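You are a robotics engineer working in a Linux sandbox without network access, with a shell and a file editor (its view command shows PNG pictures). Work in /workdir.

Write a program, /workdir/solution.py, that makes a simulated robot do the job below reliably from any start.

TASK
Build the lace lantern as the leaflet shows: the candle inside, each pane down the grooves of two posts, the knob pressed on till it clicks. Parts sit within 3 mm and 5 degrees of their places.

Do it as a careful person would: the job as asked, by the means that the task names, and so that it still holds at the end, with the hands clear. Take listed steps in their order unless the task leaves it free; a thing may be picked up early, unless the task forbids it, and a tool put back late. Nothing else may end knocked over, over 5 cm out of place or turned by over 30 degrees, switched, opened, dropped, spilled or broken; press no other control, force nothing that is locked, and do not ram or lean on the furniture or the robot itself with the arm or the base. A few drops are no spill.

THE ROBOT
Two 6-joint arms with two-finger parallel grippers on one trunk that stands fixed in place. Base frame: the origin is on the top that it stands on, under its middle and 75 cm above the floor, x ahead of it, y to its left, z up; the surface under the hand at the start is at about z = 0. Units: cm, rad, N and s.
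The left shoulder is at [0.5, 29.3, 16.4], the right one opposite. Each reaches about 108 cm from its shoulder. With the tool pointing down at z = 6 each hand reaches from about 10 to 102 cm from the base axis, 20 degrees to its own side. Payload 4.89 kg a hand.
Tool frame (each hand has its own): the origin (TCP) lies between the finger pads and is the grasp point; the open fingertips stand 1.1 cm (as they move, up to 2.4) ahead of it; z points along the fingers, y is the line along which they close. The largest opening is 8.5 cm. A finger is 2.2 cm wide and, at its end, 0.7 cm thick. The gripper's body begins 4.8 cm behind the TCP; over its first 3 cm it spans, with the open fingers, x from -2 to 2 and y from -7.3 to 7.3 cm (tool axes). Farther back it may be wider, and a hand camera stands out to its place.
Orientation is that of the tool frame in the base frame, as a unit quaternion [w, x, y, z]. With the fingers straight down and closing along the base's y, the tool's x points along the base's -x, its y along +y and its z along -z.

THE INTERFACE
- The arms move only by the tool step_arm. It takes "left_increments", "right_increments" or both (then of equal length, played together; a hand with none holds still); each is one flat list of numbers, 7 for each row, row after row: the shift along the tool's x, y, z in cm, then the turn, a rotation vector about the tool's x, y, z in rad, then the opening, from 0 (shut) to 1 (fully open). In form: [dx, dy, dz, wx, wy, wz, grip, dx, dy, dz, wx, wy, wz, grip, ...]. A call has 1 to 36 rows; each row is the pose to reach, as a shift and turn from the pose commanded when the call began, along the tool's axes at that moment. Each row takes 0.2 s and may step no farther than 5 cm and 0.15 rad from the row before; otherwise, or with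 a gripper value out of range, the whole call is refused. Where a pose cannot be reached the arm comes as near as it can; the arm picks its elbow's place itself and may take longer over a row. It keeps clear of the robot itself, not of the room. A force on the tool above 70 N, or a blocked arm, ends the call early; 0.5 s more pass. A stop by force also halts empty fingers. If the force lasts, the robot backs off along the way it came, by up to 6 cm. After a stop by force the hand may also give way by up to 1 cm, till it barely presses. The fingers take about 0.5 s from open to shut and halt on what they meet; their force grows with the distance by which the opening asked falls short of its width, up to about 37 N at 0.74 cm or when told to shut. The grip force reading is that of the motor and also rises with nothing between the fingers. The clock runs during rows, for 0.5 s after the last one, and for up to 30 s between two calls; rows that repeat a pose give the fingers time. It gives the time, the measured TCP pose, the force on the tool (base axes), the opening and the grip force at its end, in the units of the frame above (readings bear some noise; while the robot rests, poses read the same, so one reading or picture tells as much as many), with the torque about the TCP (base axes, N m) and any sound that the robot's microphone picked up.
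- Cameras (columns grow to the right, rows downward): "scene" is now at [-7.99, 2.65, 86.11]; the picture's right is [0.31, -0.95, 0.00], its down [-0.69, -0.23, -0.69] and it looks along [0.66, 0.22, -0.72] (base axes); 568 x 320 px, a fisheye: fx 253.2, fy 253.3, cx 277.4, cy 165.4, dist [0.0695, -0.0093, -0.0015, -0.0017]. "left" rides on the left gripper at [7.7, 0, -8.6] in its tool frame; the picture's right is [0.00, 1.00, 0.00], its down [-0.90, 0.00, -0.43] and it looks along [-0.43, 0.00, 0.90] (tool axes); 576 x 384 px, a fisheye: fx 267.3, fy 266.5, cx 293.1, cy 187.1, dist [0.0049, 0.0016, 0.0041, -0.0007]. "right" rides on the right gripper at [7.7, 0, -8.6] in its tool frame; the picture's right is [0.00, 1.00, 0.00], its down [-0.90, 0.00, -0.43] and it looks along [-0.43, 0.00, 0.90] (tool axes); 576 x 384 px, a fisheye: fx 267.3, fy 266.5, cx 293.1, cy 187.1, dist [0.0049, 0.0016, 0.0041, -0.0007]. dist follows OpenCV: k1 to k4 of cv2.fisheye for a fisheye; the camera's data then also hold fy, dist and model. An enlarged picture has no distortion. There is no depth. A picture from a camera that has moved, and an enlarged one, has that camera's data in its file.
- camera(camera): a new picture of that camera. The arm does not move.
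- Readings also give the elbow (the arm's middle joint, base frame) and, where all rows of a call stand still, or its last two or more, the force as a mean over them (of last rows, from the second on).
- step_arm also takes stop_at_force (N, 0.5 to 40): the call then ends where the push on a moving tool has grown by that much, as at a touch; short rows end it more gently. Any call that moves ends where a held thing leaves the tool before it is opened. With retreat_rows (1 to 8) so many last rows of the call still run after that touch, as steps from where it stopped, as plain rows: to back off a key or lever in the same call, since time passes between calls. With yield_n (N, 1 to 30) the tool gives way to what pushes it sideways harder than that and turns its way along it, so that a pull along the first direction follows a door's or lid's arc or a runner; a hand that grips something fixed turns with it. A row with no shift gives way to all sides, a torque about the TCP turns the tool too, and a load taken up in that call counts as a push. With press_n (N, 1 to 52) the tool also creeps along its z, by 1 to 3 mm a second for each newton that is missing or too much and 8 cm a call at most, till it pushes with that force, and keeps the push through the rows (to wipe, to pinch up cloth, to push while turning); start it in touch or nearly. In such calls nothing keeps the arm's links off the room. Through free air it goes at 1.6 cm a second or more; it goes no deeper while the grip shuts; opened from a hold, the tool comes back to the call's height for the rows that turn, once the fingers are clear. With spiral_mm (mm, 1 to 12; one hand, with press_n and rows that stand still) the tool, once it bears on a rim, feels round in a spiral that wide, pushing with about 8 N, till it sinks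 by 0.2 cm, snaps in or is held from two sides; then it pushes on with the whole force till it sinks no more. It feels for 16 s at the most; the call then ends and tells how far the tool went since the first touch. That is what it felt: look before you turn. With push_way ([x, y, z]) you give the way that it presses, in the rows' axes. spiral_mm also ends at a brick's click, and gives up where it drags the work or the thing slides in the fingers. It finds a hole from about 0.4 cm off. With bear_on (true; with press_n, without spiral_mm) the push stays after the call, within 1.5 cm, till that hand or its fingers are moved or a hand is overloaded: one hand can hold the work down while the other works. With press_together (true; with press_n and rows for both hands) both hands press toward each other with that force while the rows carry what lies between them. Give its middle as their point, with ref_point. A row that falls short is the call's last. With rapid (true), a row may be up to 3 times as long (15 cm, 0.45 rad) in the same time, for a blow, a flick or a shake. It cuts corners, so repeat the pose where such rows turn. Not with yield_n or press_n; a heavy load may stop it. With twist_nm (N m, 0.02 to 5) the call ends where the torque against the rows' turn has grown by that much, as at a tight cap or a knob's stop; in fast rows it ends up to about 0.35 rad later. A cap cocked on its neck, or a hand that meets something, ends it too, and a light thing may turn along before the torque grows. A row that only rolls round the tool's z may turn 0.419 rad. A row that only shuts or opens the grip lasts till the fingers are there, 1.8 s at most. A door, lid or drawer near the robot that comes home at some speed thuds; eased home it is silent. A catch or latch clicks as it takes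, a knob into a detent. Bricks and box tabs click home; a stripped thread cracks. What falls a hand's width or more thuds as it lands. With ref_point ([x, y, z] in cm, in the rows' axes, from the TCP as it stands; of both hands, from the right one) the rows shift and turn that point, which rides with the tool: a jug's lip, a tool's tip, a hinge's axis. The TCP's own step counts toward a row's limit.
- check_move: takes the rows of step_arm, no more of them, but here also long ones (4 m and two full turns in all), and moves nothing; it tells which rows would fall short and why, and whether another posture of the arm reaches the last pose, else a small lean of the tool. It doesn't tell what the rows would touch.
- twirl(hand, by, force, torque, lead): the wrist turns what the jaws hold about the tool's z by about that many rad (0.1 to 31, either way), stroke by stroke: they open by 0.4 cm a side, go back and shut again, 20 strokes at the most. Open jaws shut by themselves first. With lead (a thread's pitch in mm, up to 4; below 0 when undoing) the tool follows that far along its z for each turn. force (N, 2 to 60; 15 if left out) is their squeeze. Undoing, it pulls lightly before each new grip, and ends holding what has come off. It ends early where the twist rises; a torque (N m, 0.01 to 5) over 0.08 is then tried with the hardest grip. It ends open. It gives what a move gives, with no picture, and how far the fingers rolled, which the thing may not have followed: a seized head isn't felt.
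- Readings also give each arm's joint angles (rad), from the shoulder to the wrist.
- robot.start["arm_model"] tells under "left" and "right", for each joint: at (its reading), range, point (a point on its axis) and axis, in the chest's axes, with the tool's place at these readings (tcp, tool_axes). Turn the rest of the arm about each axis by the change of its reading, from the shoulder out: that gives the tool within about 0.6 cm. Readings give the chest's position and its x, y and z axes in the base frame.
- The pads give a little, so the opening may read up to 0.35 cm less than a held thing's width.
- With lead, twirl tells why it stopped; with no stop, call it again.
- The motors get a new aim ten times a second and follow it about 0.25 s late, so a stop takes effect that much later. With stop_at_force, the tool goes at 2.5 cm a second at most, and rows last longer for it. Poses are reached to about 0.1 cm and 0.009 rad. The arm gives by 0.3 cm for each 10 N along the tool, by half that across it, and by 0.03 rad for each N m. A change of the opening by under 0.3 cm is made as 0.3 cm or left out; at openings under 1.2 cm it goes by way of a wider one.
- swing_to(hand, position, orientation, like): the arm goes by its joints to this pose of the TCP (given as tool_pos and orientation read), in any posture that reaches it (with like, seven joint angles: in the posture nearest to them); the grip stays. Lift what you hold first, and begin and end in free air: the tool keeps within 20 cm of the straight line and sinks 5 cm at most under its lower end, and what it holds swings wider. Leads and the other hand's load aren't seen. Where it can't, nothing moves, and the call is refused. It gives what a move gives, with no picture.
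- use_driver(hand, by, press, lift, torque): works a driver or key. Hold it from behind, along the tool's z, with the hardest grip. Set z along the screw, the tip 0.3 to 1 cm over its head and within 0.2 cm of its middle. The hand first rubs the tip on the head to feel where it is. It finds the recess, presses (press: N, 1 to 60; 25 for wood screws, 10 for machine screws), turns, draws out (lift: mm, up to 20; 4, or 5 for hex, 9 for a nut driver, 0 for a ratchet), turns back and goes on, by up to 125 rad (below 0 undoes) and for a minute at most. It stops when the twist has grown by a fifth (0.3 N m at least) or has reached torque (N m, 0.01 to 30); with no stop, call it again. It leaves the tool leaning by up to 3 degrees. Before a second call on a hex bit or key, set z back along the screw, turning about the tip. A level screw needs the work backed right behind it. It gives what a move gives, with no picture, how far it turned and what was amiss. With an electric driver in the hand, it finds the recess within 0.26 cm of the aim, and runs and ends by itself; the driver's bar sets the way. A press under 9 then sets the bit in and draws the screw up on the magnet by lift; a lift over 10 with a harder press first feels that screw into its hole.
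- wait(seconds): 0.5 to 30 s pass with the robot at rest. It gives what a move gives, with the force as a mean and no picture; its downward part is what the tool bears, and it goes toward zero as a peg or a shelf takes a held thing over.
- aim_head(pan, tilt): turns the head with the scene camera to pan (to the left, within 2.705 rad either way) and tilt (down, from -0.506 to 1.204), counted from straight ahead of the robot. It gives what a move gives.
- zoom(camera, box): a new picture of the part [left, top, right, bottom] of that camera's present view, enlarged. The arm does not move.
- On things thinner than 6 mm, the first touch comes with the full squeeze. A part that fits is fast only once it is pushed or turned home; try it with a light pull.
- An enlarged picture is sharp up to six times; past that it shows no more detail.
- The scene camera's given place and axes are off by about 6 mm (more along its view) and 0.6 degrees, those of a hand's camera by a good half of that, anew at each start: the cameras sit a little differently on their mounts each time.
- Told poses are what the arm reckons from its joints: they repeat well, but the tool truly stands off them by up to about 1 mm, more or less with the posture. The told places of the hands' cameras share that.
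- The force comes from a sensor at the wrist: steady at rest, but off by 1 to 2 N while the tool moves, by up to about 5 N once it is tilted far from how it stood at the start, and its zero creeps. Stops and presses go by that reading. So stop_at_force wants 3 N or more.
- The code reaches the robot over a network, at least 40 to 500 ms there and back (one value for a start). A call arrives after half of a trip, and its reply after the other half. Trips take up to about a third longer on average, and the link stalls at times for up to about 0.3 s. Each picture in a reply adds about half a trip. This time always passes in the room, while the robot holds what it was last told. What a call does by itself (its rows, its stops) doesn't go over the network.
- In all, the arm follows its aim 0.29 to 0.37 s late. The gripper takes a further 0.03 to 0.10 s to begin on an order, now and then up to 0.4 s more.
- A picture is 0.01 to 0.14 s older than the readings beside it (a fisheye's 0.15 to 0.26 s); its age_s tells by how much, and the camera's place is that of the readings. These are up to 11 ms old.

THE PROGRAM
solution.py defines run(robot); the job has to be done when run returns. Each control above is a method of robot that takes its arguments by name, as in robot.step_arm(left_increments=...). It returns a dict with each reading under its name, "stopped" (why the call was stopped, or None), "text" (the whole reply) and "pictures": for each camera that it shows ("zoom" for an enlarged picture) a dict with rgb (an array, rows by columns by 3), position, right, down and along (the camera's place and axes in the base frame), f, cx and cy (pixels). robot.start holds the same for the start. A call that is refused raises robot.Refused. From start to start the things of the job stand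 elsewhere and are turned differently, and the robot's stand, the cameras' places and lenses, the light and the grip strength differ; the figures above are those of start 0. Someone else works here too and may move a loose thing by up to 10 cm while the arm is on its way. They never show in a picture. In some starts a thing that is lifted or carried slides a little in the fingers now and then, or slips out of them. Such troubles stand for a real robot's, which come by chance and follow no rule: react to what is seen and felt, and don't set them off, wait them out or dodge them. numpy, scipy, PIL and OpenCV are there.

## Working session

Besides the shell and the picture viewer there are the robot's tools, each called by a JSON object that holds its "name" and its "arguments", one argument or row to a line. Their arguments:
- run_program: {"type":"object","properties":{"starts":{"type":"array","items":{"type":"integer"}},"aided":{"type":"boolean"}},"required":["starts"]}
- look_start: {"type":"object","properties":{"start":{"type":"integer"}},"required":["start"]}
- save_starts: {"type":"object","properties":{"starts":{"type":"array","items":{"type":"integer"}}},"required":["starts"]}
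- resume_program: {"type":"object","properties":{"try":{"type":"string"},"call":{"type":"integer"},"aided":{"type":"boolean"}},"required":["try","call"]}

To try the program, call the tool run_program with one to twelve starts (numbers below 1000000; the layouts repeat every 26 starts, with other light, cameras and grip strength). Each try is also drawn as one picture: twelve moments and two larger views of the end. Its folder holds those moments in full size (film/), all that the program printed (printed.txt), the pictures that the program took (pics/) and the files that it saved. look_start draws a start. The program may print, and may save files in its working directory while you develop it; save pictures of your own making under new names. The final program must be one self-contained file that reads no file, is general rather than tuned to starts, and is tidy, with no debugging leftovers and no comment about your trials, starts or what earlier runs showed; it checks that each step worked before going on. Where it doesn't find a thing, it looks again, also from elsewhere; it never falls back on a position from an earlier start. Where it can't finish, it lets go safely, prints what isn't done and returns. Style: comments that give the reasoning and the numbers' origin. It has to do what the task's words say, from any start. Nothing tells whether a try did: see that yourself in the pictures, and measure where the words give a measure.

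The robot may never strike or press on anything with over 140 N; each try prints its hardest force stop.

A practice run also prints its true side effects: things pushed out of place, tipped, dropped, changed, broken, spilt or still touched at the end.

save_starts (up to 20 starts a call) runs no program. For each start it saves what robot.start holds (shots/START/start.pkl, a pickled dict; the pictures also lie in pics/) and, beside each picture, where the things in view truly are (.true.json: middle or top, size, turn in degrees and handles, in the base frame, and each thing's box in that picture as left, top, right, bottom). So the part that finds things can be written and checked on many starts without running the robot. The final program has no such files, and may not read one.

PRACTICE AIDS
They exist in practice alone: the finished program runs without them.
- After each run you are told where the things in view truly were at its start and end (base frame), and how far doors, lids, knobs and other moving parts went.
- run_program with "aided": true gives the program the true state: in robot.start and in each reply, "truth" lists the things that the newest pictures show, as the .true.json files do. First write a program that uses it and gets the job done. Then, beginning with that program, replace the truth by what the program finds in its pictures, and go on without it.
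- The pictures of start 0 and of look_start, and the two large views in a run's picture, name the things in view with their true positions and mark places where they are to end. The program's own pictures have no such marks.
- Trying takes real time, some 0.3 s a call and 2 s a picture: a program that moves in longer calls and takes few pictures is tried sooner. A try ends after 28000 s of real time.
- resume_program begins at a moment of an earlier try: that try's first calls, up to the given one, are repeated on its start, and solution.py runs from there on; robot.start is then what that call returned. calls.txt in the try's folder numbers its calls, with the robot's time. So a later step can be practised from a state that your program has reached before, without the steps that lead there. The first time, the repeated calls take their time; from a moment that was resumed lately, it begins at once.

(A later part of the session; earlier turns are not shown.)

View /workdir/pics/a.png

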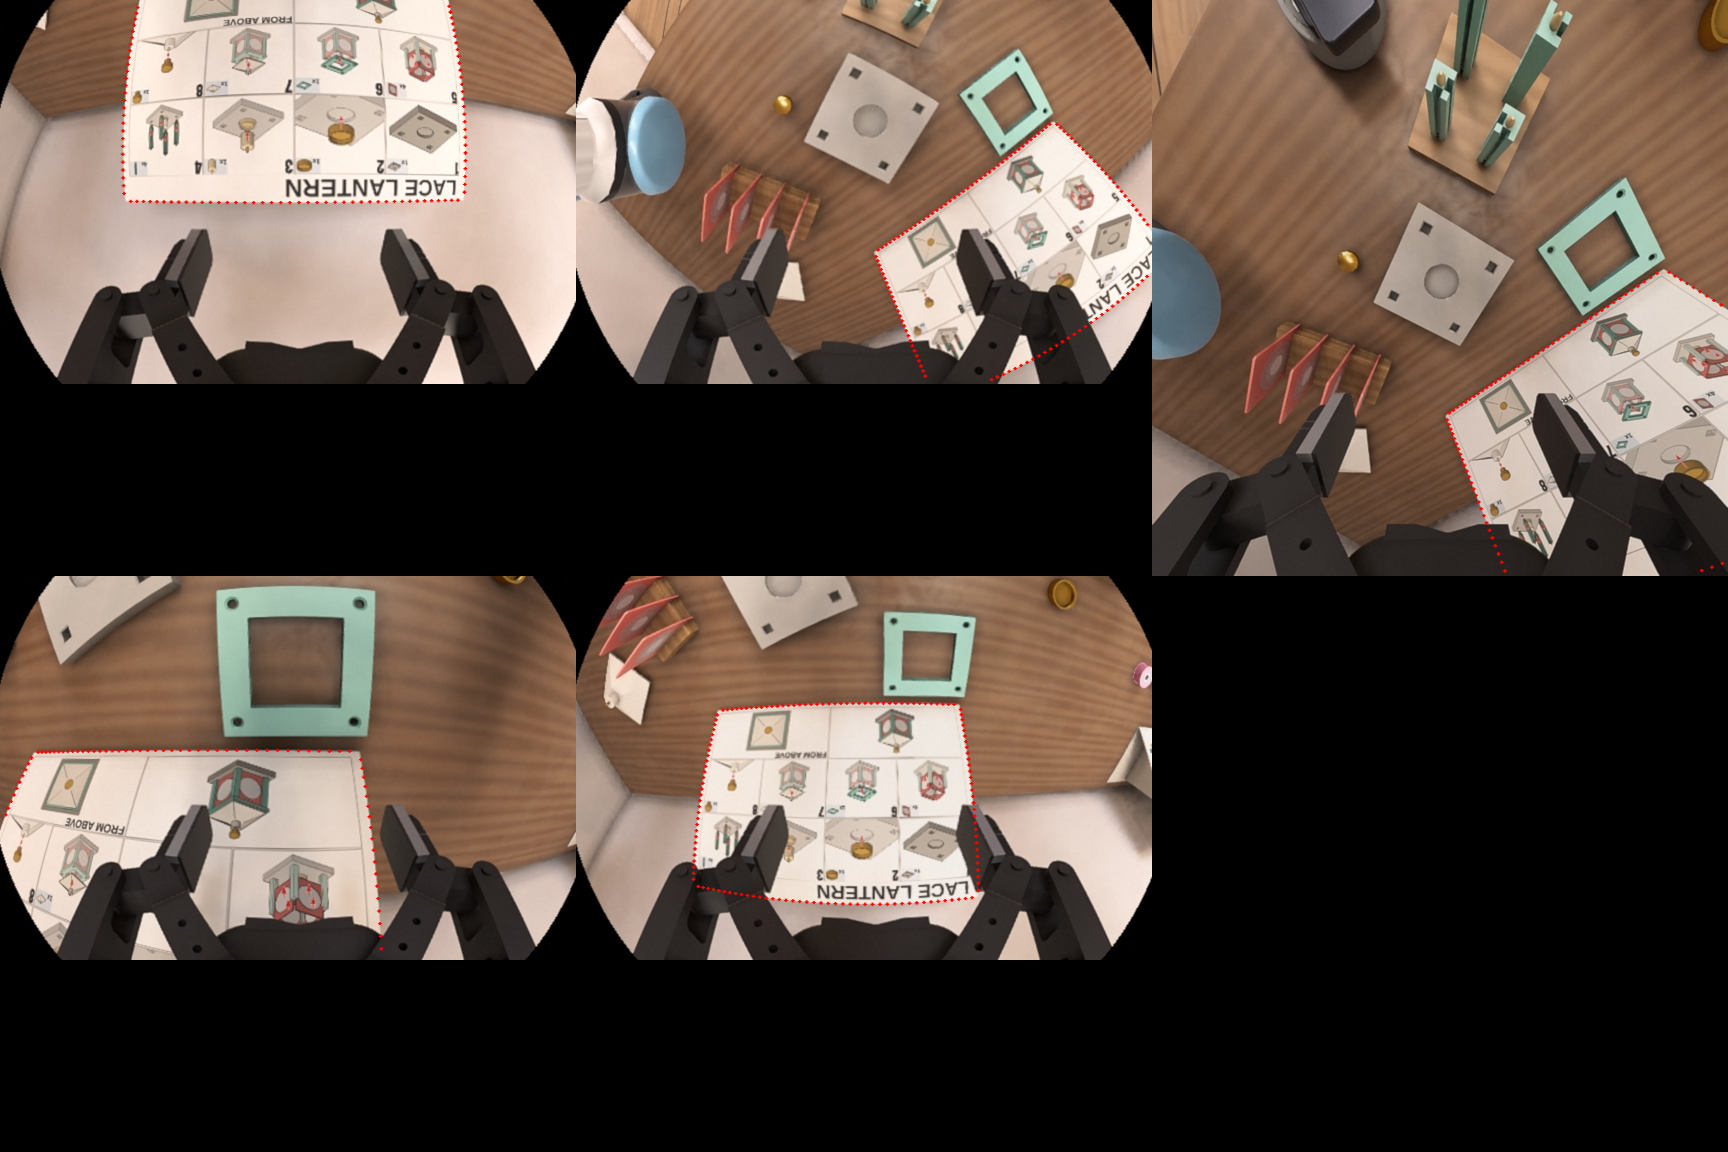

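```bash
cd /workdir; ls; ls dev runs; cat dev/p1_geom.py; cat dev/p2_view.py
```

```text
dev
pics
runs
shots
solution.py
start0
dev:
base.py
cal0.pkl
col1.py
meas1.py
meas2.py
meas3.py
meas4.py
meas5.py
meas6.py
mont.py
p1_geom.py
p2_view.py
p3_parts.py
util.py

runs:
002_start1
004_start0
005_start0
006_start0
007_start0
import itertools
import re

import cv2
import numpy as np
from scipy.spatial.transform import Rotation

# --------------------------------------------------------------------------
# Poses: 4 x 4 matrices, in cm
# --------------------------------------------------------------------------

UP = np.array([0.0, 0.0, 1.0])
QUARTER = np.pi / 2


def pose(position=(0, 0, 0), turn=(0, 0, 0)):
    """The pose at a position, turned by a rotation vector."""
    T = np.eye(4)
    angle = np.linalg.norm(turn)
    if angle > 0:
        T[:3, :3] = cv2.Rodrigues(np.asarray(turn, float))[0]
    T[:3, 3] = position
    return T


def level(x, y, z, yaw=0.0):
    return pose((x, y, z), (0, 0, yaw))


def inverse(T):
    result = np.eye(4)
    result[:3, :3] = T[:3, :3].T
    result[:3, 3] = -T[:3, :3].T @ T[:3, 3]
    return result


def carry(T, points):
    return np.asarray(points, float) @ T[:3, :3].T + T[:3, 3]


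def shifted(T, shift):
    result = T.copy()
    result[:3, 3] += shift
    return result


def turn_of(T):
    return Rotation.from_matrix(T[:3, :3]).as_rotvec()


def yaw_of(T):
    return np.arctan2(T[1, 0], T[0, 0])


def tilt_of(T):
    return np.arccos(np.clip(T[2, 2], -1, 1))


def wrap(angle, period=2 * np.pi):
    return (angle + period / 2) % period - period / 2


def unit(vectors):
    vectors = np.asarray(vectors, float)
    return vectors / np.maximum(np.linalg.norm(vectors, axis=-1, keepdims=True), 1e-12)


def fingers_down(position, yaw, lean=0.0):
    """Tool pose with the fingers down; its camera is on the side opposite to the heading `yaw`.

    A positive lean turns the fingers, about their closing line, toward the camera's side."""
    return level(*position, yaw) @ pose(turn=(0, np.pi + lean, 0))


# --------------------------------------------------------------------------
# Pictures
# --------------------------------------------------------------------------

class View:
    """A picture with its camera. `told` is the camera's pose as the robot gives it."""

    def __init__(self, picture, mount=np.eye(4)):
        self.rgb = np.asarray(picture["rgb"])
        self.told = np.eye(4)
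        axes = np.column_stack([picture["right"], picture["down"], picture["along"]])
        left, _, right = np.linalg.svd(axes)
        self.told[:3, :3], self.told[:3, 3] = left @ right, picture["position"]
        self.focal = np.array([picture["f"], picture.get("fy", picture["f"])], float)
        self.centre = np.array([picture["cx"], picture["cy"]], float)
        self.fisheye = np.asarray(picture["dist"]) if picture.get("model") == "fisheye" else None
        self.size = np.array(self.rgb.shape[1::-1])
        self.smooth = cv2.GaussianBlur(self.rgb.astype(np.float32), (0, 0), 0.8)
        self.screens = []
        self.remount(mount)

    def remount(self, mount):
        self.camera = self.told @ mount
        self.eye = self.camera[:3, 3]

    def project(self, points):
        local = (np.asarray(points, float) - self.eye) @ self.camera[:3, :3]
        if self.fisheye is None:
            scale = 1 / np.maximum(local[..., 2], 1e-3)
        else:
            radius = np.maximum(np.hypot(local[..., 0], local[..., 1]), 1e-9)
            angle = np.minimum(np.arctan2(radius, local[..., 2]), 1.45)
            scale = self.bent(angle) / radius
        return local[..., :2] * scale[..., None] * self.focal + self.centre

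    def bent(self, angle):
        k, square = self.fisheye, angle * angle
        return angle * (1 + square * (k[0] + square * (k[1] + square * (k[2] + square * k[3]))))

    def rays(self, pixels):
        flat = (np.asarray(pixels, float) - self.centre) / self.focal
        if self.fisheye is not None:
            radius = np.maximum(np.linalg.norm(flat, axis=-1), 1e-9)
            angles = np.linspace(0, 1.45, 300)
            flat = flat * (np.tan(np.interp(radius, self.bent(angles), angles)) / radius)[..., None]
        return unit(np.concatenate([flat, np.ones_like(flat[..., :1])], -1) @ self.camera[:3, :3].T)

    def on_plane(self, pixels, height):
        rays = self.rays(pixels)
        return self.eye + rays * ((height - self.eye[2]) / np.minimum(rays[..., 2], -1e-3))[..., None]

    def holds(self, pixels, border=2):
        return np.all((pixels >= border) & (pixels <= self.size - 1 - border), axis=-1)

    def pixels_per_cm(self, point):
        return self.focal[0] / np.linalg.norm(point - self.eye)


def sample(image, pixels):
    """Bilinear samples of an image at an array of pixels of any shape."""
    flat = np.asarray(pixels, np.float32).reshape(-1, 2)
    padded = np.zeros((-(-max(len(flat), 1) // 1024) * 1024, 2), np.float32)
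    padded[:len(flat)] = flat
    values = cv2.remap(image, padded.reshape(-1, 1024, 2), None, cv2.INTER_LINEAR,
                       borderMode=cv2.BORDER_REPLICATE)
    return values.reshape((-1,) + image.shape[2:])[:len(flat)].reshape(pixels.shape[:-1] + image.shape[2:])


# --------------------------------------------------------------------------
# Shapes: the edges a part shows and the solids that hide things behind them
# --------------------------------------------------------------------------

class Solid:
    """A convex solid, normals . x <= offsets."""

    def __init__(self, normals, offsets):
        self.normals, self.offsets = np.asarray(normals, float), np.asarray(offsets, float)

    @staticmethod
    def box(low, high):
        return Solid(np.vstack([np.eye(3), -np.eye(3)]), np.r_[high, -np.asarray(low, float)])

    @staticmethod
    def taper(sides, radius0, z0, radius1, z1):
        """A frustum about z; the radii reach to the middles of its sides."""
        angles = 2 * np.pi * np.arange(sides) / sides
        slope = (radius1 - radius0) / (z1 - z0)
        normals = np.c_[np.cos(angles), np.sin(angles), np.full(sides, -slope)] / np.hypot(1, slope)
        offsets = np.full(sides, (radius0 - slope * z0) / np.hypot(1, slope))
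        return Solid(np.vstack([normals, UP, -UP]), np.r_[offsets, z1, -z0])

    def moved(self, T):
        normals = self.normals @ T[:3, :3].T
        return Solid(normals, self.offsets + normals @ T[:3, 3])

    def hides(self, points, eye, grow=0.0):
        """Whether the lines from the points to the eye pass through the solid."""
        room = self.offsets + grow - points @ self.normals.T
        rate = (eye - points) @ self.normals.T
        when = room / np.where(np.abs(rate) < 1e-9, 1e-9, rate)
        enter = np.where(rate < 0, when, 0).max(-1)
        leave = np.where(rate >= 0, when, 1).min(-1)
        return np.maximum(enter, 0) < np.minimum(leave, 1)


class Shape:
    def __init__(self):
        self.points, self.tangents = np.zeros((0, 3)), np.zeros((0, 3))
        self.barrels, self.solids = [], []

    def line(self, start, end, step):
        """An edge, sampled away from its ends, where other edges disturb the picture."""
        start, end = np.asarray(start, float), np.asarray(end, float)
        count = max(2, int(round(np.linalg.norm(end - start) / step)))
        share = (np.arange(count) + 1) / (count + 1)
        self.add(start + share[:, None] * (end - start), np.tile(unit(end - start), (count, 1)))

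    def loop(self, corners, step):
        for start, end in zip(corners, np.roll(corners, -1, axis=0)):
            self.line(start, end, step)

    def ring(self, radius, z, count, x=0.0, y=0.0):
        angles = 2 * np.pi * np.arange(count) / count
        cos, sin = np.cos(angles), np.sin(angles)
        self.add(np.c_[x + radius * cos, y + radius * sin, np.full(count, z)], np.c_[-sin, cos, 0 * cos])

    def barrel(self, radius0, z0, radius1, z1, count):
        """A round wall about z: its outline depends on where it is seen from."""
        self.barrels.append((radius0, z0, radius1, z1, count))
        self.solids.append(Solid.taper(20, radius0 * 0.985, z0, radius1 * 0.985, z1))

    def add(self, points, tangents):
        self.points = np.vstack([self.points, points])
        self.tangents = np.vstack([self.tangents, tangents])

    def edges(self, eye):
        """Edge points and directions that the shape itself leaves in view of an eye in its frame."""
        points, tangents = [self.points], [self.tangents]
        for radius0, z0, radius1, z1, count in self.barrels:
            at_eye = radius0 + (radius1 - radius0) * (eye[2] - z0) / (z1 - z0)
            distance = np.hypot(eye[0], eye[1])
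            if abs(at_eye) < distance:
                share = (np.arange(count) + 1) / (count + 1)
                for side in (-1, 1):
                    angle = np.arctan2(eye[1], eye[0]) + side * np.arccos(at_eye / distance)
                    way = np.array([np.cos(angle), np.sin(angle), 0])
                    start, end = radius0 * way + z0 * UP, radius1 * way + z1 * UP
                    points.append(start + share[:, None] * (end - start))
                    tangents.append(np.tile(unit(end - start), (count, 1)))
        points, tangents = np.vstack(points), np.vstack(tangents)
        hidden = np.zeros(len(points), bool)
        for solid in self.solids:
            hidden |= solid.hides(points, eye, -0.01)
        return points[~hidden], tangents[~hidden]


def square(half, z, x=0.0, y=0.0):
    return np.array([[x + half, y + half, z], [x - half, y + half, z],
                     [x - half, y - half, z], [x + half, y - half, z]])


# --------------------------------------------------------------------------
# Fitting a shape's edges to pictures
# --------------------------------------------------------------------------

class Match:
    """For each edge point of a shape in view, the picture's edges across it within `reach` px."""

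    def __init__(self, view, shape, T, reach, screens=()):
        points, tangents = shape.edges(carry(inverse(T), view.eye))
        world = carry(T, points)
        pixels = view.project(world)
        along = view.project(carry(T, points + 0.01 * tangents)) - pixels
        # Edges seen nearly end on have no direction in the picture.
        keep = view.holds(pixels, 3) & (np.linalg.norm(along, axis=1) > 0.001 * view.pixels_per_cm(T[:3, 3]))
        self.total = len(points)
        for solid in list(view.screens) + list(screens):
            keep &= ~solid.hides(world, view.eye, 0.03)
        self.view, self.points, self.pixels = view, points[keep], pixels[keep]
        along = unit(along[keep])
        self.normals = np.c_[-along[:, 1], along[:, 0]]

        steps = np.arange(-np.ceil(reach) - 2, np.ceil(reach) + 2.1, 1.0)
        across = self.pixels[:, None] + steps[:, None] * self.normals[:, None]
        profile = sum(sample(view.smooth, across + slide * along[:, None]) for slide in (-1.5, 0, 1.5)) / 3
        slope = np.linalg.norm(profile[:, 2:] - profile[:, :-2], axis=2) / 2
        before, middle, after = slope[:, :-2], slope[:, 1:-1], slope[:, 2:]
        peak = (middle >= before) & (middle > after) & (middle > FAINTEST_EDGE)
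        self.offsets = steps[2:-2] + 0.5 * (before - after) / np.minimum(before - 2 * middle + after, -1e-6) * peak
        self.strength = np.where(peak, middle / (middle + CLEAR_EDGE), 0)

    def shift(self, T):
        """How far, across the edges, the points have moved in the picture at another pose."""
        return np.sum((self.view.project(carry(T, self.points)) - self.pixels) * self.normals, axis=1)

    def misfit(self, T, spread):
        """Distance to each point's likeliest edge, and the weight that this pairing deserves."""
        gaps = self.shift(T)[:, None] - self.offsets
        likely = self.strength / (1 + (gaps / spread) ** 2) ** 2
        best = np.arange(len(gaps)), likely.argmax(axis=1)
        return gaps[best], likely[best]


FAINTEST_EDGE = 2.0     # grey levels per px; grain and wood pattern mostly stay below this
CLEAR_EDGE = 6.0        # an edge this steep gets half of the full weight


def settle(matches, place, start, slack, spread, rounds=6):
    """Gauss-Newton on the numbers x, with a prior of width `slack` about 0.

    place(x) gives the shape's pose for every match. Returns x and its covariance."""
    x, slack = np.array(start, float), np.asarray(slack, float)
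    free = np.flatnonzero(slack > 0)
    for _ in range(rounds):
        poses = place(x)
        pairs = [m.misfit(T, spread) for m, T in zip(matches, poses)]
        gaps, weights = (np.concatenate(column) for column in zip(*pairs))
        here = np.concatenate([m.shift(T) for m, T in zip(matches, poses)])
        columns = []
        for index in free:
            nudged = x.copy()
            nudged[index] += 1e-4
            columns.append((np.concatenate([m.shift(T) for m, T in zip(matches, place(nudged))]) - here) / 1e-4)
        J = np.column_stack(columns)
        weights = weights / spread ** 2
        information = J.T @ (J * weights[:, None]) + np.diag(slack[free] ** -2.0)
        x[free] -= np.linalg.solve(information, J.T @ (weights * gaps) + x[free] / slack[free] ** 2)
    place(x)
    doubt = np.zeros(len(x))
    doubt[free] = np.sqrt(np.diag(np.linalg.inv(information)))
    return x, doubt
```

```bash
cd /workdir; cat dev/p3_parts.py; cat dev/util.py; cat dev/mont.py; cat dev/base.py; cat dev/meas1.py
```

```text
# --------------------------------------------------------------------------
# The kit. Sizes are in cm, measured in enlarged pictures of the parts. Each
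# part's frame has its origin in the middle of its underside, with z up.
# --------------------------------------------------------------------------

PITCH = 5.2             # sockets, panes and frame holes lie this far from the lantern's axis
BASE_TOP = 2.2
POST_TOP = 14.2         # over the table, with the post in its socket


def circle(radius, z, count=12):
    angles = 2 * np.pi * (np.arange(count) + 0.5) / count
    return np.c_[radius * np.cos(angles), radius * np.sin(angles), np.full(count, z)]


def base_shape():
    shape = Shape()
    shape.loop(square(7.5, BASE_TOP), 0.5)
    for x, y, _ in square(PITCH, 0):
        shape.loop(square(0.615, BASE_TOP - 0.11, x, y), 0.4)       # throat, under the chamfer
    shape.solids.append(Solid.box([-7.5, -7.5, 0], [7.5, 7.5, BASE_TOP - 0.12]))
    return shape


def cup_shape():
    shape = Shape()
    shape.ring(2.4, 1.7, 48)
    shape.ring(2.1, 1.7, 16)
    shape.ring(2.4, 0.0, 24)
    shape.barrel(2.4, 0.0, 2.4, 1.7, 3)
    return shape


def candle_shape():
    shape = Shape()
    shape.ring(1.9, 4.4, 40)
    shape.ring(1.9, 0.0, 24)
    shape.barrel(1.9, 0.0, 1.9, 4.4, 8)
    shape.barrel(0.45, 5.1, 0.08, 6.4, 3)                           # the flame
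    return shape


def post_shape():
    """The grooves face +x and +y: 0.4 wide, 0.5 deep, flaring to 0.77 at the top."""
    shape = Shape()
    half, mouth, floor, foot, top = 0.9, 0.385, 0.4, 1.5, 13.5
    outline = [(-half, -half), (half, -half), (half, -mouth), (floor, -mouth), (floor, mouth), (half, mouth),
               (half, half), (mouth, half), (mouth, floor), (-mouth, floor), (-mouth, half), (-half, half)]
    shape.loop(np.array([(x, y, top) for x, y in outline]), 0.2)
    shape.loop(square(half, foot), 0.4)
    for corner in square(half, foot):
        shape.line(corner, corner + (top - foot) * UP, 1.0)
    for side in (-0.2, 0.2):
        shape.line((half, side, foot), (half, side, top - 0.7), 1.5)
        shape.line((side, half, foot), (side, half, top - 0.7), 1.5)
    shape.solids += [Solid.box([-half, -half, foot], [half, half, top]), Solid.taper(8, 0.37, top, 0.25, 14.6)]
    return shape


def pane_shape():
    shape = Shape()
    half, thick, top, bevel = 4.75, 0.15, 11.95, 0.35
    for y in (-thick, thick):
        shape.line((bevel - half, y, top), (half - bevel, y, top), 0.45)
        for x in (-half, half):
            shape.line((x, y, bevel), (x, y, top - bevel), 1.0)
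    for side in (-1, 1):
        for x, z in ((half - bevel, top), (half, top - bevel), (half, bevel)):
            shape.line((side * x, -thick, z), (side * x, thick, z), 0.1)
    shape.solids += [Solid.box([-half, -thick, bevel], [half, thick, top - bevel]),
                     Solid.box([bevel - half, -thick, 0], [half - bevel, thick, top])]
    return shape


def frame_shape():
    shape = Shape()
    shape.loop(square(6.5, 1.2), 0.6)
    shape.loop(square(3.9, 1.2), 0.6)
    shape.loop(square(6.5, 0.0), 1.5)
    for quarter in range(4):
        turned = level(0, 0, 0, quarter * QUARTER)
        shape.ring(0.62, 1.2, 6, *carry(turned, (PITCH, PITCH, 0))[:2])
        shape.solids.append(Solid.box([3.9, -6.5, 0], [6.5, 6.5, 1.2]).moved(turned))
    return shape


def roof_shape():
    """A plug 0.9 tall under the eaves fits the frame's window; the collar carries the knob's pin."""
    shape = Shape()
    shape.loop(square(6.0, 1.3), 0.5)
    shape.loop(square(6.0, 0.9), 1.5)
    for eave, ridge in zip(square(6.0, 1.3), square(1.6, 4.1)):
        shape.line(eave, ridge, 1.2)
    shape.ring(1.3, 6.0, 20)
    shape.barrel(1.3, 4.1, 1.3, 6.0, 3)
    shape.barrel(0.3, 6.0, 0.3, 6.8, 2)
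    shape.solids += [Solid.taper(4, 6.0, 0.9, 6.0, 1.3), Solid.taper(4, 6.0, 1.3, 1.6, 4.1)]
    return shape


def knob_shape():
    shape = Shape()
    shape.ring(1.38, 2.6, 36)
    shape.ring(1.38, 1.4, 36)
    shape.ring(0.8, 0.0, 12)
    shape.barrel(1.38, 1.4, 1.38, 2.6, 4)
    shape.barrel(1.38, 2.6, 0.53, 3.13, 2)
    shape.barrel(0.8, 0.0, 0.8, 1.4, 3)
    return shape


LEAFLET_FACE = pose((0, -9.65, 0), (np.radians(63), 0, 0))          # an A3 sheet leaning back on a stand


def leaflet_shape():
    shape = Shape()
    shape.loop(carry(LEAFLET_FACE, [(-21, 0, 0), (21, 0, 0), (21, 29.7, 0), (-21, 29.7, 0)]), 1.2)
    shape.solids.append(Solid.box([-21, 0, -0.3], [21, 29.7, 0]).moved(LEAFLET_FACE))
    return shape


def block(low, high, T=np.eye(4)):
    """A box for clearance checks: its middle's pose and its half sizes."""
    low, high = np.asarray(low, float), np.asarray(high, float)
    return T @ pose((low + high) / 2), (high - low) / 2


def column(half, z0, z1):
    return block((-half, -half, z0), (half, half, z1))


class Kind:
    """What is known of one kind of part.

    colour: its colour class; period: the yaw after which it looks the same (0 if round);
    core: points that show its colour at any yaw; halo: points that lie just off it;
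    skin: points spread over its faces; blocks: boxes around it; rest: its origin's height in store."""

    def __init__(self, name, count, shape, colour, period, core, halo, skin, blocks, rest=0.0):
        self.name, self.count, self.shape, self.colour, self.period = name, count, shape, colour, period
        self.core, self.halo, self.skin = (np.array(p, float).reshape(-1, 3) for p in (core, halo, skin))
        self.blocks, self.rest = blocks, rest
        self.corners = np.vstack([carry(T, half * np.array(list(itertools.product((-1, 1), repeat=3))))
                                  for T, half in blocks])
        self.height = self.corners[:, 2].max()


BASE = Kind("base", 1, base_shape(), "pale", QUARTER, circle(5.5, 2.2), circle(12.5, 0),
            np.vstack([circle(5.0, 2.2), square(6.7, 2.2)]), [column(7.5, 0, 2.2)])
CUP = Kind("cup", 1, cup_shape(), "gold", 0, circle(1.7, 1.7), circle(3.9, 1.0),
           circle(2.2, 1.7), [column(2.4, 0, 1.7)])
CANDLE = Kind("candle", 1, candle_shape(), "pale", 0, circle(1.2, 4.4), circle(3.6, 3.0),
              circle(1.4, 4.4), [column(1.9, 0, 4.4), column(0.5, 4.4, 6.4)])
POST = Kind("post", 4, post_shape(), "mint", QUARTER, [(0, 0, z) for z in (3, 5, 7, 9, 11)], [],
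            np.vstack([square(0.65, z) for z in (3, 8, 13.5)]),
            [column(0.9, 1.5, 13.5), column(0.6, 0, 14.65)], rest=0.7)
PANE = Kind("pane", 4, pane_shape(), "red", np.pi, [(0, 0, 11.7), (0, 0, 11.2)], [],
            [(x, 0, z) for x in (-4.2, -2, 0, 2, 4.2) for z in (11, 11.7)],
            [block((-4.75, -0.15, 0), (4.75, 0.15, 11.95))], rest=0.6)
FRAME = Kind("frame", 1, frame_shape(), "mint", QUARTER, circle(5.9, 1.2, 16), circle(2.5, 1.2, 8),
             np.vstack([circle(5.2, 1.2, 4) @ level(0, 0, 0, np.pi / 4)[:3, :3], square(4.3, 1.2)]),
             [block((3.9, -6.5, 0), (6.5, 6.5, 1.2), level(0, 0, 0, k * QUARTER)) for k in range(4)])
ROOF = Kind("roof", 1, roof_shape(), "pale", QUARTER, circle(4.8, 2.0), circle(10.0, 1.0),
            np.vstack([circle(3.5, 3.0), square(5.3, 1.7)]),
            [column(6.0, 0, 2.0), column(4.0, 0, 3.2), column(2.0, 0, 4.1), column(1.3, 0, 6.0),
             column(0.3, 0, 7.0)])
KNOB = Kind("knob", 1, knob_shape(), "gold", 0, circle(0.9, 2.2, 8), circle(2.9, 1.8),
            circle(1.15, 2.3), [column(0.8, 0, 1.4), column(1.4, 1.4, 3.13)])
LEAFLET = Kind("leaflet", 1, leaflet_shape(), "pale", 2 * np.pi,
               [(x, y, 13) for x in (-6, 0, 6) for y in (-6, -3, 0)], [],
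               carry(LEAFLET_FACE, [(x, y, 0) for x in (-20.3, 20.3) for y in (1, 7, 14, 21, 29)]),
               [block((-21, 0, -4), (21, 29.7, 0), LEAFLET_FACE), block((-21, 2, 0), (21, 10, 22))])
import json,cv2,numpy as np,glob,os,pickle
def loadpic(name):
    name=name[:-4] if name.endswith('.png') else name
    d=json.load(open(name+'.json')); d['rgb']=cv2.imread(name+'.png')[:,:,::-1].copy(); return d
def overlay(view,items,name=None,up=1):
    im=cv2.resize(view.rgb[:,:,::-1],None,fx=up,fy=up,interpolation=cv2.INTER_CUBIC).copy()
    for pts,col in items:
        for u in pts:
            if abs(u).max()<3000: cv2.circle(im,(int(round(((u[0]+.5)*up-.5)*8)),int(round(((u[1]+.5)*up-.5)*8))),9,col,-1,cv2.LINE_AA,3)
    if name: cv2.imwrite(name,im)
    return im
def grid(ims,name,cols=3,size=576):
    ims=[cv2.resize(i,(size,int(i.shape[0]*size/i.shape[1])),interpolation=cv2.INTER_AREA) for i in ims]
    h=max(i.shape[0] for i in ims); M=np.zeros((h*((len(ims)+cols-1)//cols),size*cols,3),np.uint8)
    for k,i in enumerate(ims): M[h*(k//cols):h*(k//cols)+i.shape[0],size*(k%cols):size*(k%cols+1)]=i
    cv2.imwrite('/workdir/pics/'+name+'.png',M)
import sys
from PIL import Image, ImageDraw
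def mont(out,files,cols=3,size=576,rot=False):
    ims=[Image.open(f).convert('RGB') for f in files]
    h=max(int(im.size[1]*size/im.size[0]) for im in ims)
    M=Image.new('RGB',(size*cols,h*((len(files)+cols-1)//cols)))
    for i,(f,im) in enumerate(zip(files,ims)):
        if rot: im=im.rotate(180)
        im=im.resize((size,int(im.size[1]*size/im.size[0])),Image.LANCZOS)
        ImageDraw.Draw(im).text((4,4),'/'.join(f.split('/')[-2:]),fill=(255,255,0))
        M.paste(im,(size*(i%cols),h*(i//cols)))
    M.save(out)
if __name__=='__main__':
    a=sys.argv[1:]
    mont('/workdir/pics/'+a[0]+'.png',a[4:],int(a[1]),int(a[2]),int(a[3]))
import numpy as np, cv2, json, pickle
from scipy.spatial.transform import Rotation as Rot

def q2R(q): return Rot.from_quat([q[1],q[2],q[3],q[0]]).as_matrix()
def R2q(R):
    q=Rot.from_matrix(R).as_quat(); return [float(q[3]),float(q[0]),float(q[1]),float(q[2])]
DOWN=np.diag([-1.,1,-1])
def Rz(a): return Rot.from_rotvec([0,0,a]).as_matrix()
def down(yaw_deg, pitch_deg=0):
    return Rz(np.radians(yaw_deg))@DOWN@Rot.from_rotvec([0,np.radians(pitch_deg),0]).as_matrix()
class X:
    def __init__(s,robot):
        s.r=robot; s.last=robot.start; s.grip={'left':1.,'right':1.}; s.n=0
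    def pose(s,h): return np.array(s.last[h+'_tool_pos']),q2R(s.last[h+'_orientation'])
    def move(s,h,p,R=None,grip=None,step=4.,**kw):
        p0,R0=s.pose(h)
        if R is None: R=R0
        if grip is not None: s.grip[h]=grip
        d=R0.T@(np.array(p,float)-p0); w=Rot.from_matrix(R0.T@R).as_rotvec()
        n=int(max(1,np.ceil(np.linalg.norm(d)/step),np.ceil(np.linalg.norm(w)/0.14)))
        rows=[]
        for i in range(1,n+1): rows+=list(d*i/n)+list(w*i/n)+[s.grip[h]]
        s.last=s.r.step_arm(**{h+'_increments':[float(v) for v in rows]},**kw)
        if s.last['stopped']: print('STOP',s.last['stopped'])
        return s.last
    def save(s,name,pic):
        cv2.imwrite(name+'.png',pic['rgb'][:,:,::-1])
        json.dump({k:(v.tolist() if hasattr(v,'tolist') else v) for k,v in pic.items() if k!='rgb'},open(name+'.json','w'))
def project(pic,P):
    P=np.atleast_2d(P)-pic['position']
    x,y,z=P@pic['right'],P@pic['down'],P@pic['along']
    if pic.get('model')=='fisheye':
        r=np.hypot(x,y); t=np.arctan2(r,z); k=pic['dist']
        td=t*(1+k[0]*t**2+k[1]*t**4+k[2]*t**6+k[3]*t**8); sc=td/np.maximum(r,1e-9)
    else: sc=1/z
    return np.c_[pic['f']*x*sc+pic['cx'],pic.get('fy',pic['f'])*y*sc+pic['cy']]
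CAM=np.array([7.7,0,-8.6])
def lookat(target,dist,yaw,pitch,off=-22):
    """tool pose so that the target is dist from the camera, off deg above the camera's axis"""
    R=down(yaw,pitch)
    a=np.radians(25.5+off)
    d=np.array([-np.sin(a),0,np.cos(a)])
    return np.array(target)-R@(CAM+dist*d),R
def zoomat(x,cam,pic,P,half,name):
    u=project(pic,P)[0]
    r=x.r.zoom(camera=cam,box=[int(max(0,u[0]-half)),int(max(0,u[1]-half)),int(min(576,u[0]+half)),int(min(384,u[1]+half))])
    x.save(name,r['pictures']['zoom']); return r['pictures']['zoom']
exec(open('/workdir/dev/p1_geom.py').read()+open('/workdir/dev/p2_view.py').read())
from util import *
np.set_printoptions(precision=4,suppress=True,linewidth=150)
D='/workdir/runs/007_start0/'
def base_shape(h=7.5,pitch=5.2,m=0.75,r=2.55):
    s=Shape(); s.loop(square(h,2.2),0.4); s.solids.append(Solid.box([-h,-h,0],[h,h,2.2]))
    return s
def calib(names,T0):
    views=[View(loadpic(D+n)) for n in names]
    S=base_shape()
    # first each view on its own
    own=[]
    for v in views:
        x=np.zeros(6)
        place=lambda x:[T0@pose(x[:3],x[3:])]
        for reach,sp in ((30,15),(12,5),(5,1.5),(3,0.7)):
            m=[Match(v,S,place(x)[0],reach)]
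            x,d=settle(m,place,x,[1,1,1,.02,.02,.05],sp)
        own.append(Match(v,S,place(x)[0],3))
        g,w=own[-1].misfit(place(x)[0],0.7)
    def place(x):
        for v in views: v.remount(pose(x[:3],x[3:6]))
        return [T0@pose(x[6:9],x[9:12])]*len(views)
    x=np.zeros(12)
    for sp in (30,10,3,1,0.7):
        x,d=settle(own,place,x,[.3]*3+[.004]*3+[1,1,.01,.01,.01,.05],sp)
    print(x,d)
    for n,m in zip(names,own):
        g,w=m.misfit(place(x)[0],0.7); print(n,len(g),np.round([np.median(abs(g)),np.mean(g),w.mean()],3),end='; ')
    print()
    return pose(x[:3],x[3:6]),place(x)[0],views
if __name__=='__main__':
    T0=level(30,-4.9,0,np.radians(-59))
    ys=(-150,-90,-30,30,90)
    calib([f'base_16_{y}' for y in ys],T0)
    calib([f'base_32_{y}' for y in ys],T0)
    calib([f'base_16_{y}' for y in ys[::2]]+['base_32_-30'],T0)
    ML,TL,v=calib([f'base_{z}_{y}' for y in ys for z in (16,32)]+['base_t1','base_wide','base_native'],T0)
    ys=(150,90,30,-30,-90)
    calib([f'rbase_16_{y}' for y in ys],T0)
    calib([f'rbase_32_{y}' for y in ys],T0)
    MR,TR,v=calib([f'rbase_{z}_{y}' for y in ys for z in (16,32)],T0)
    pickle.dump((ML,TL,MR,TR),open('/workdir/dev/cal0.pkl','wb'))
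```

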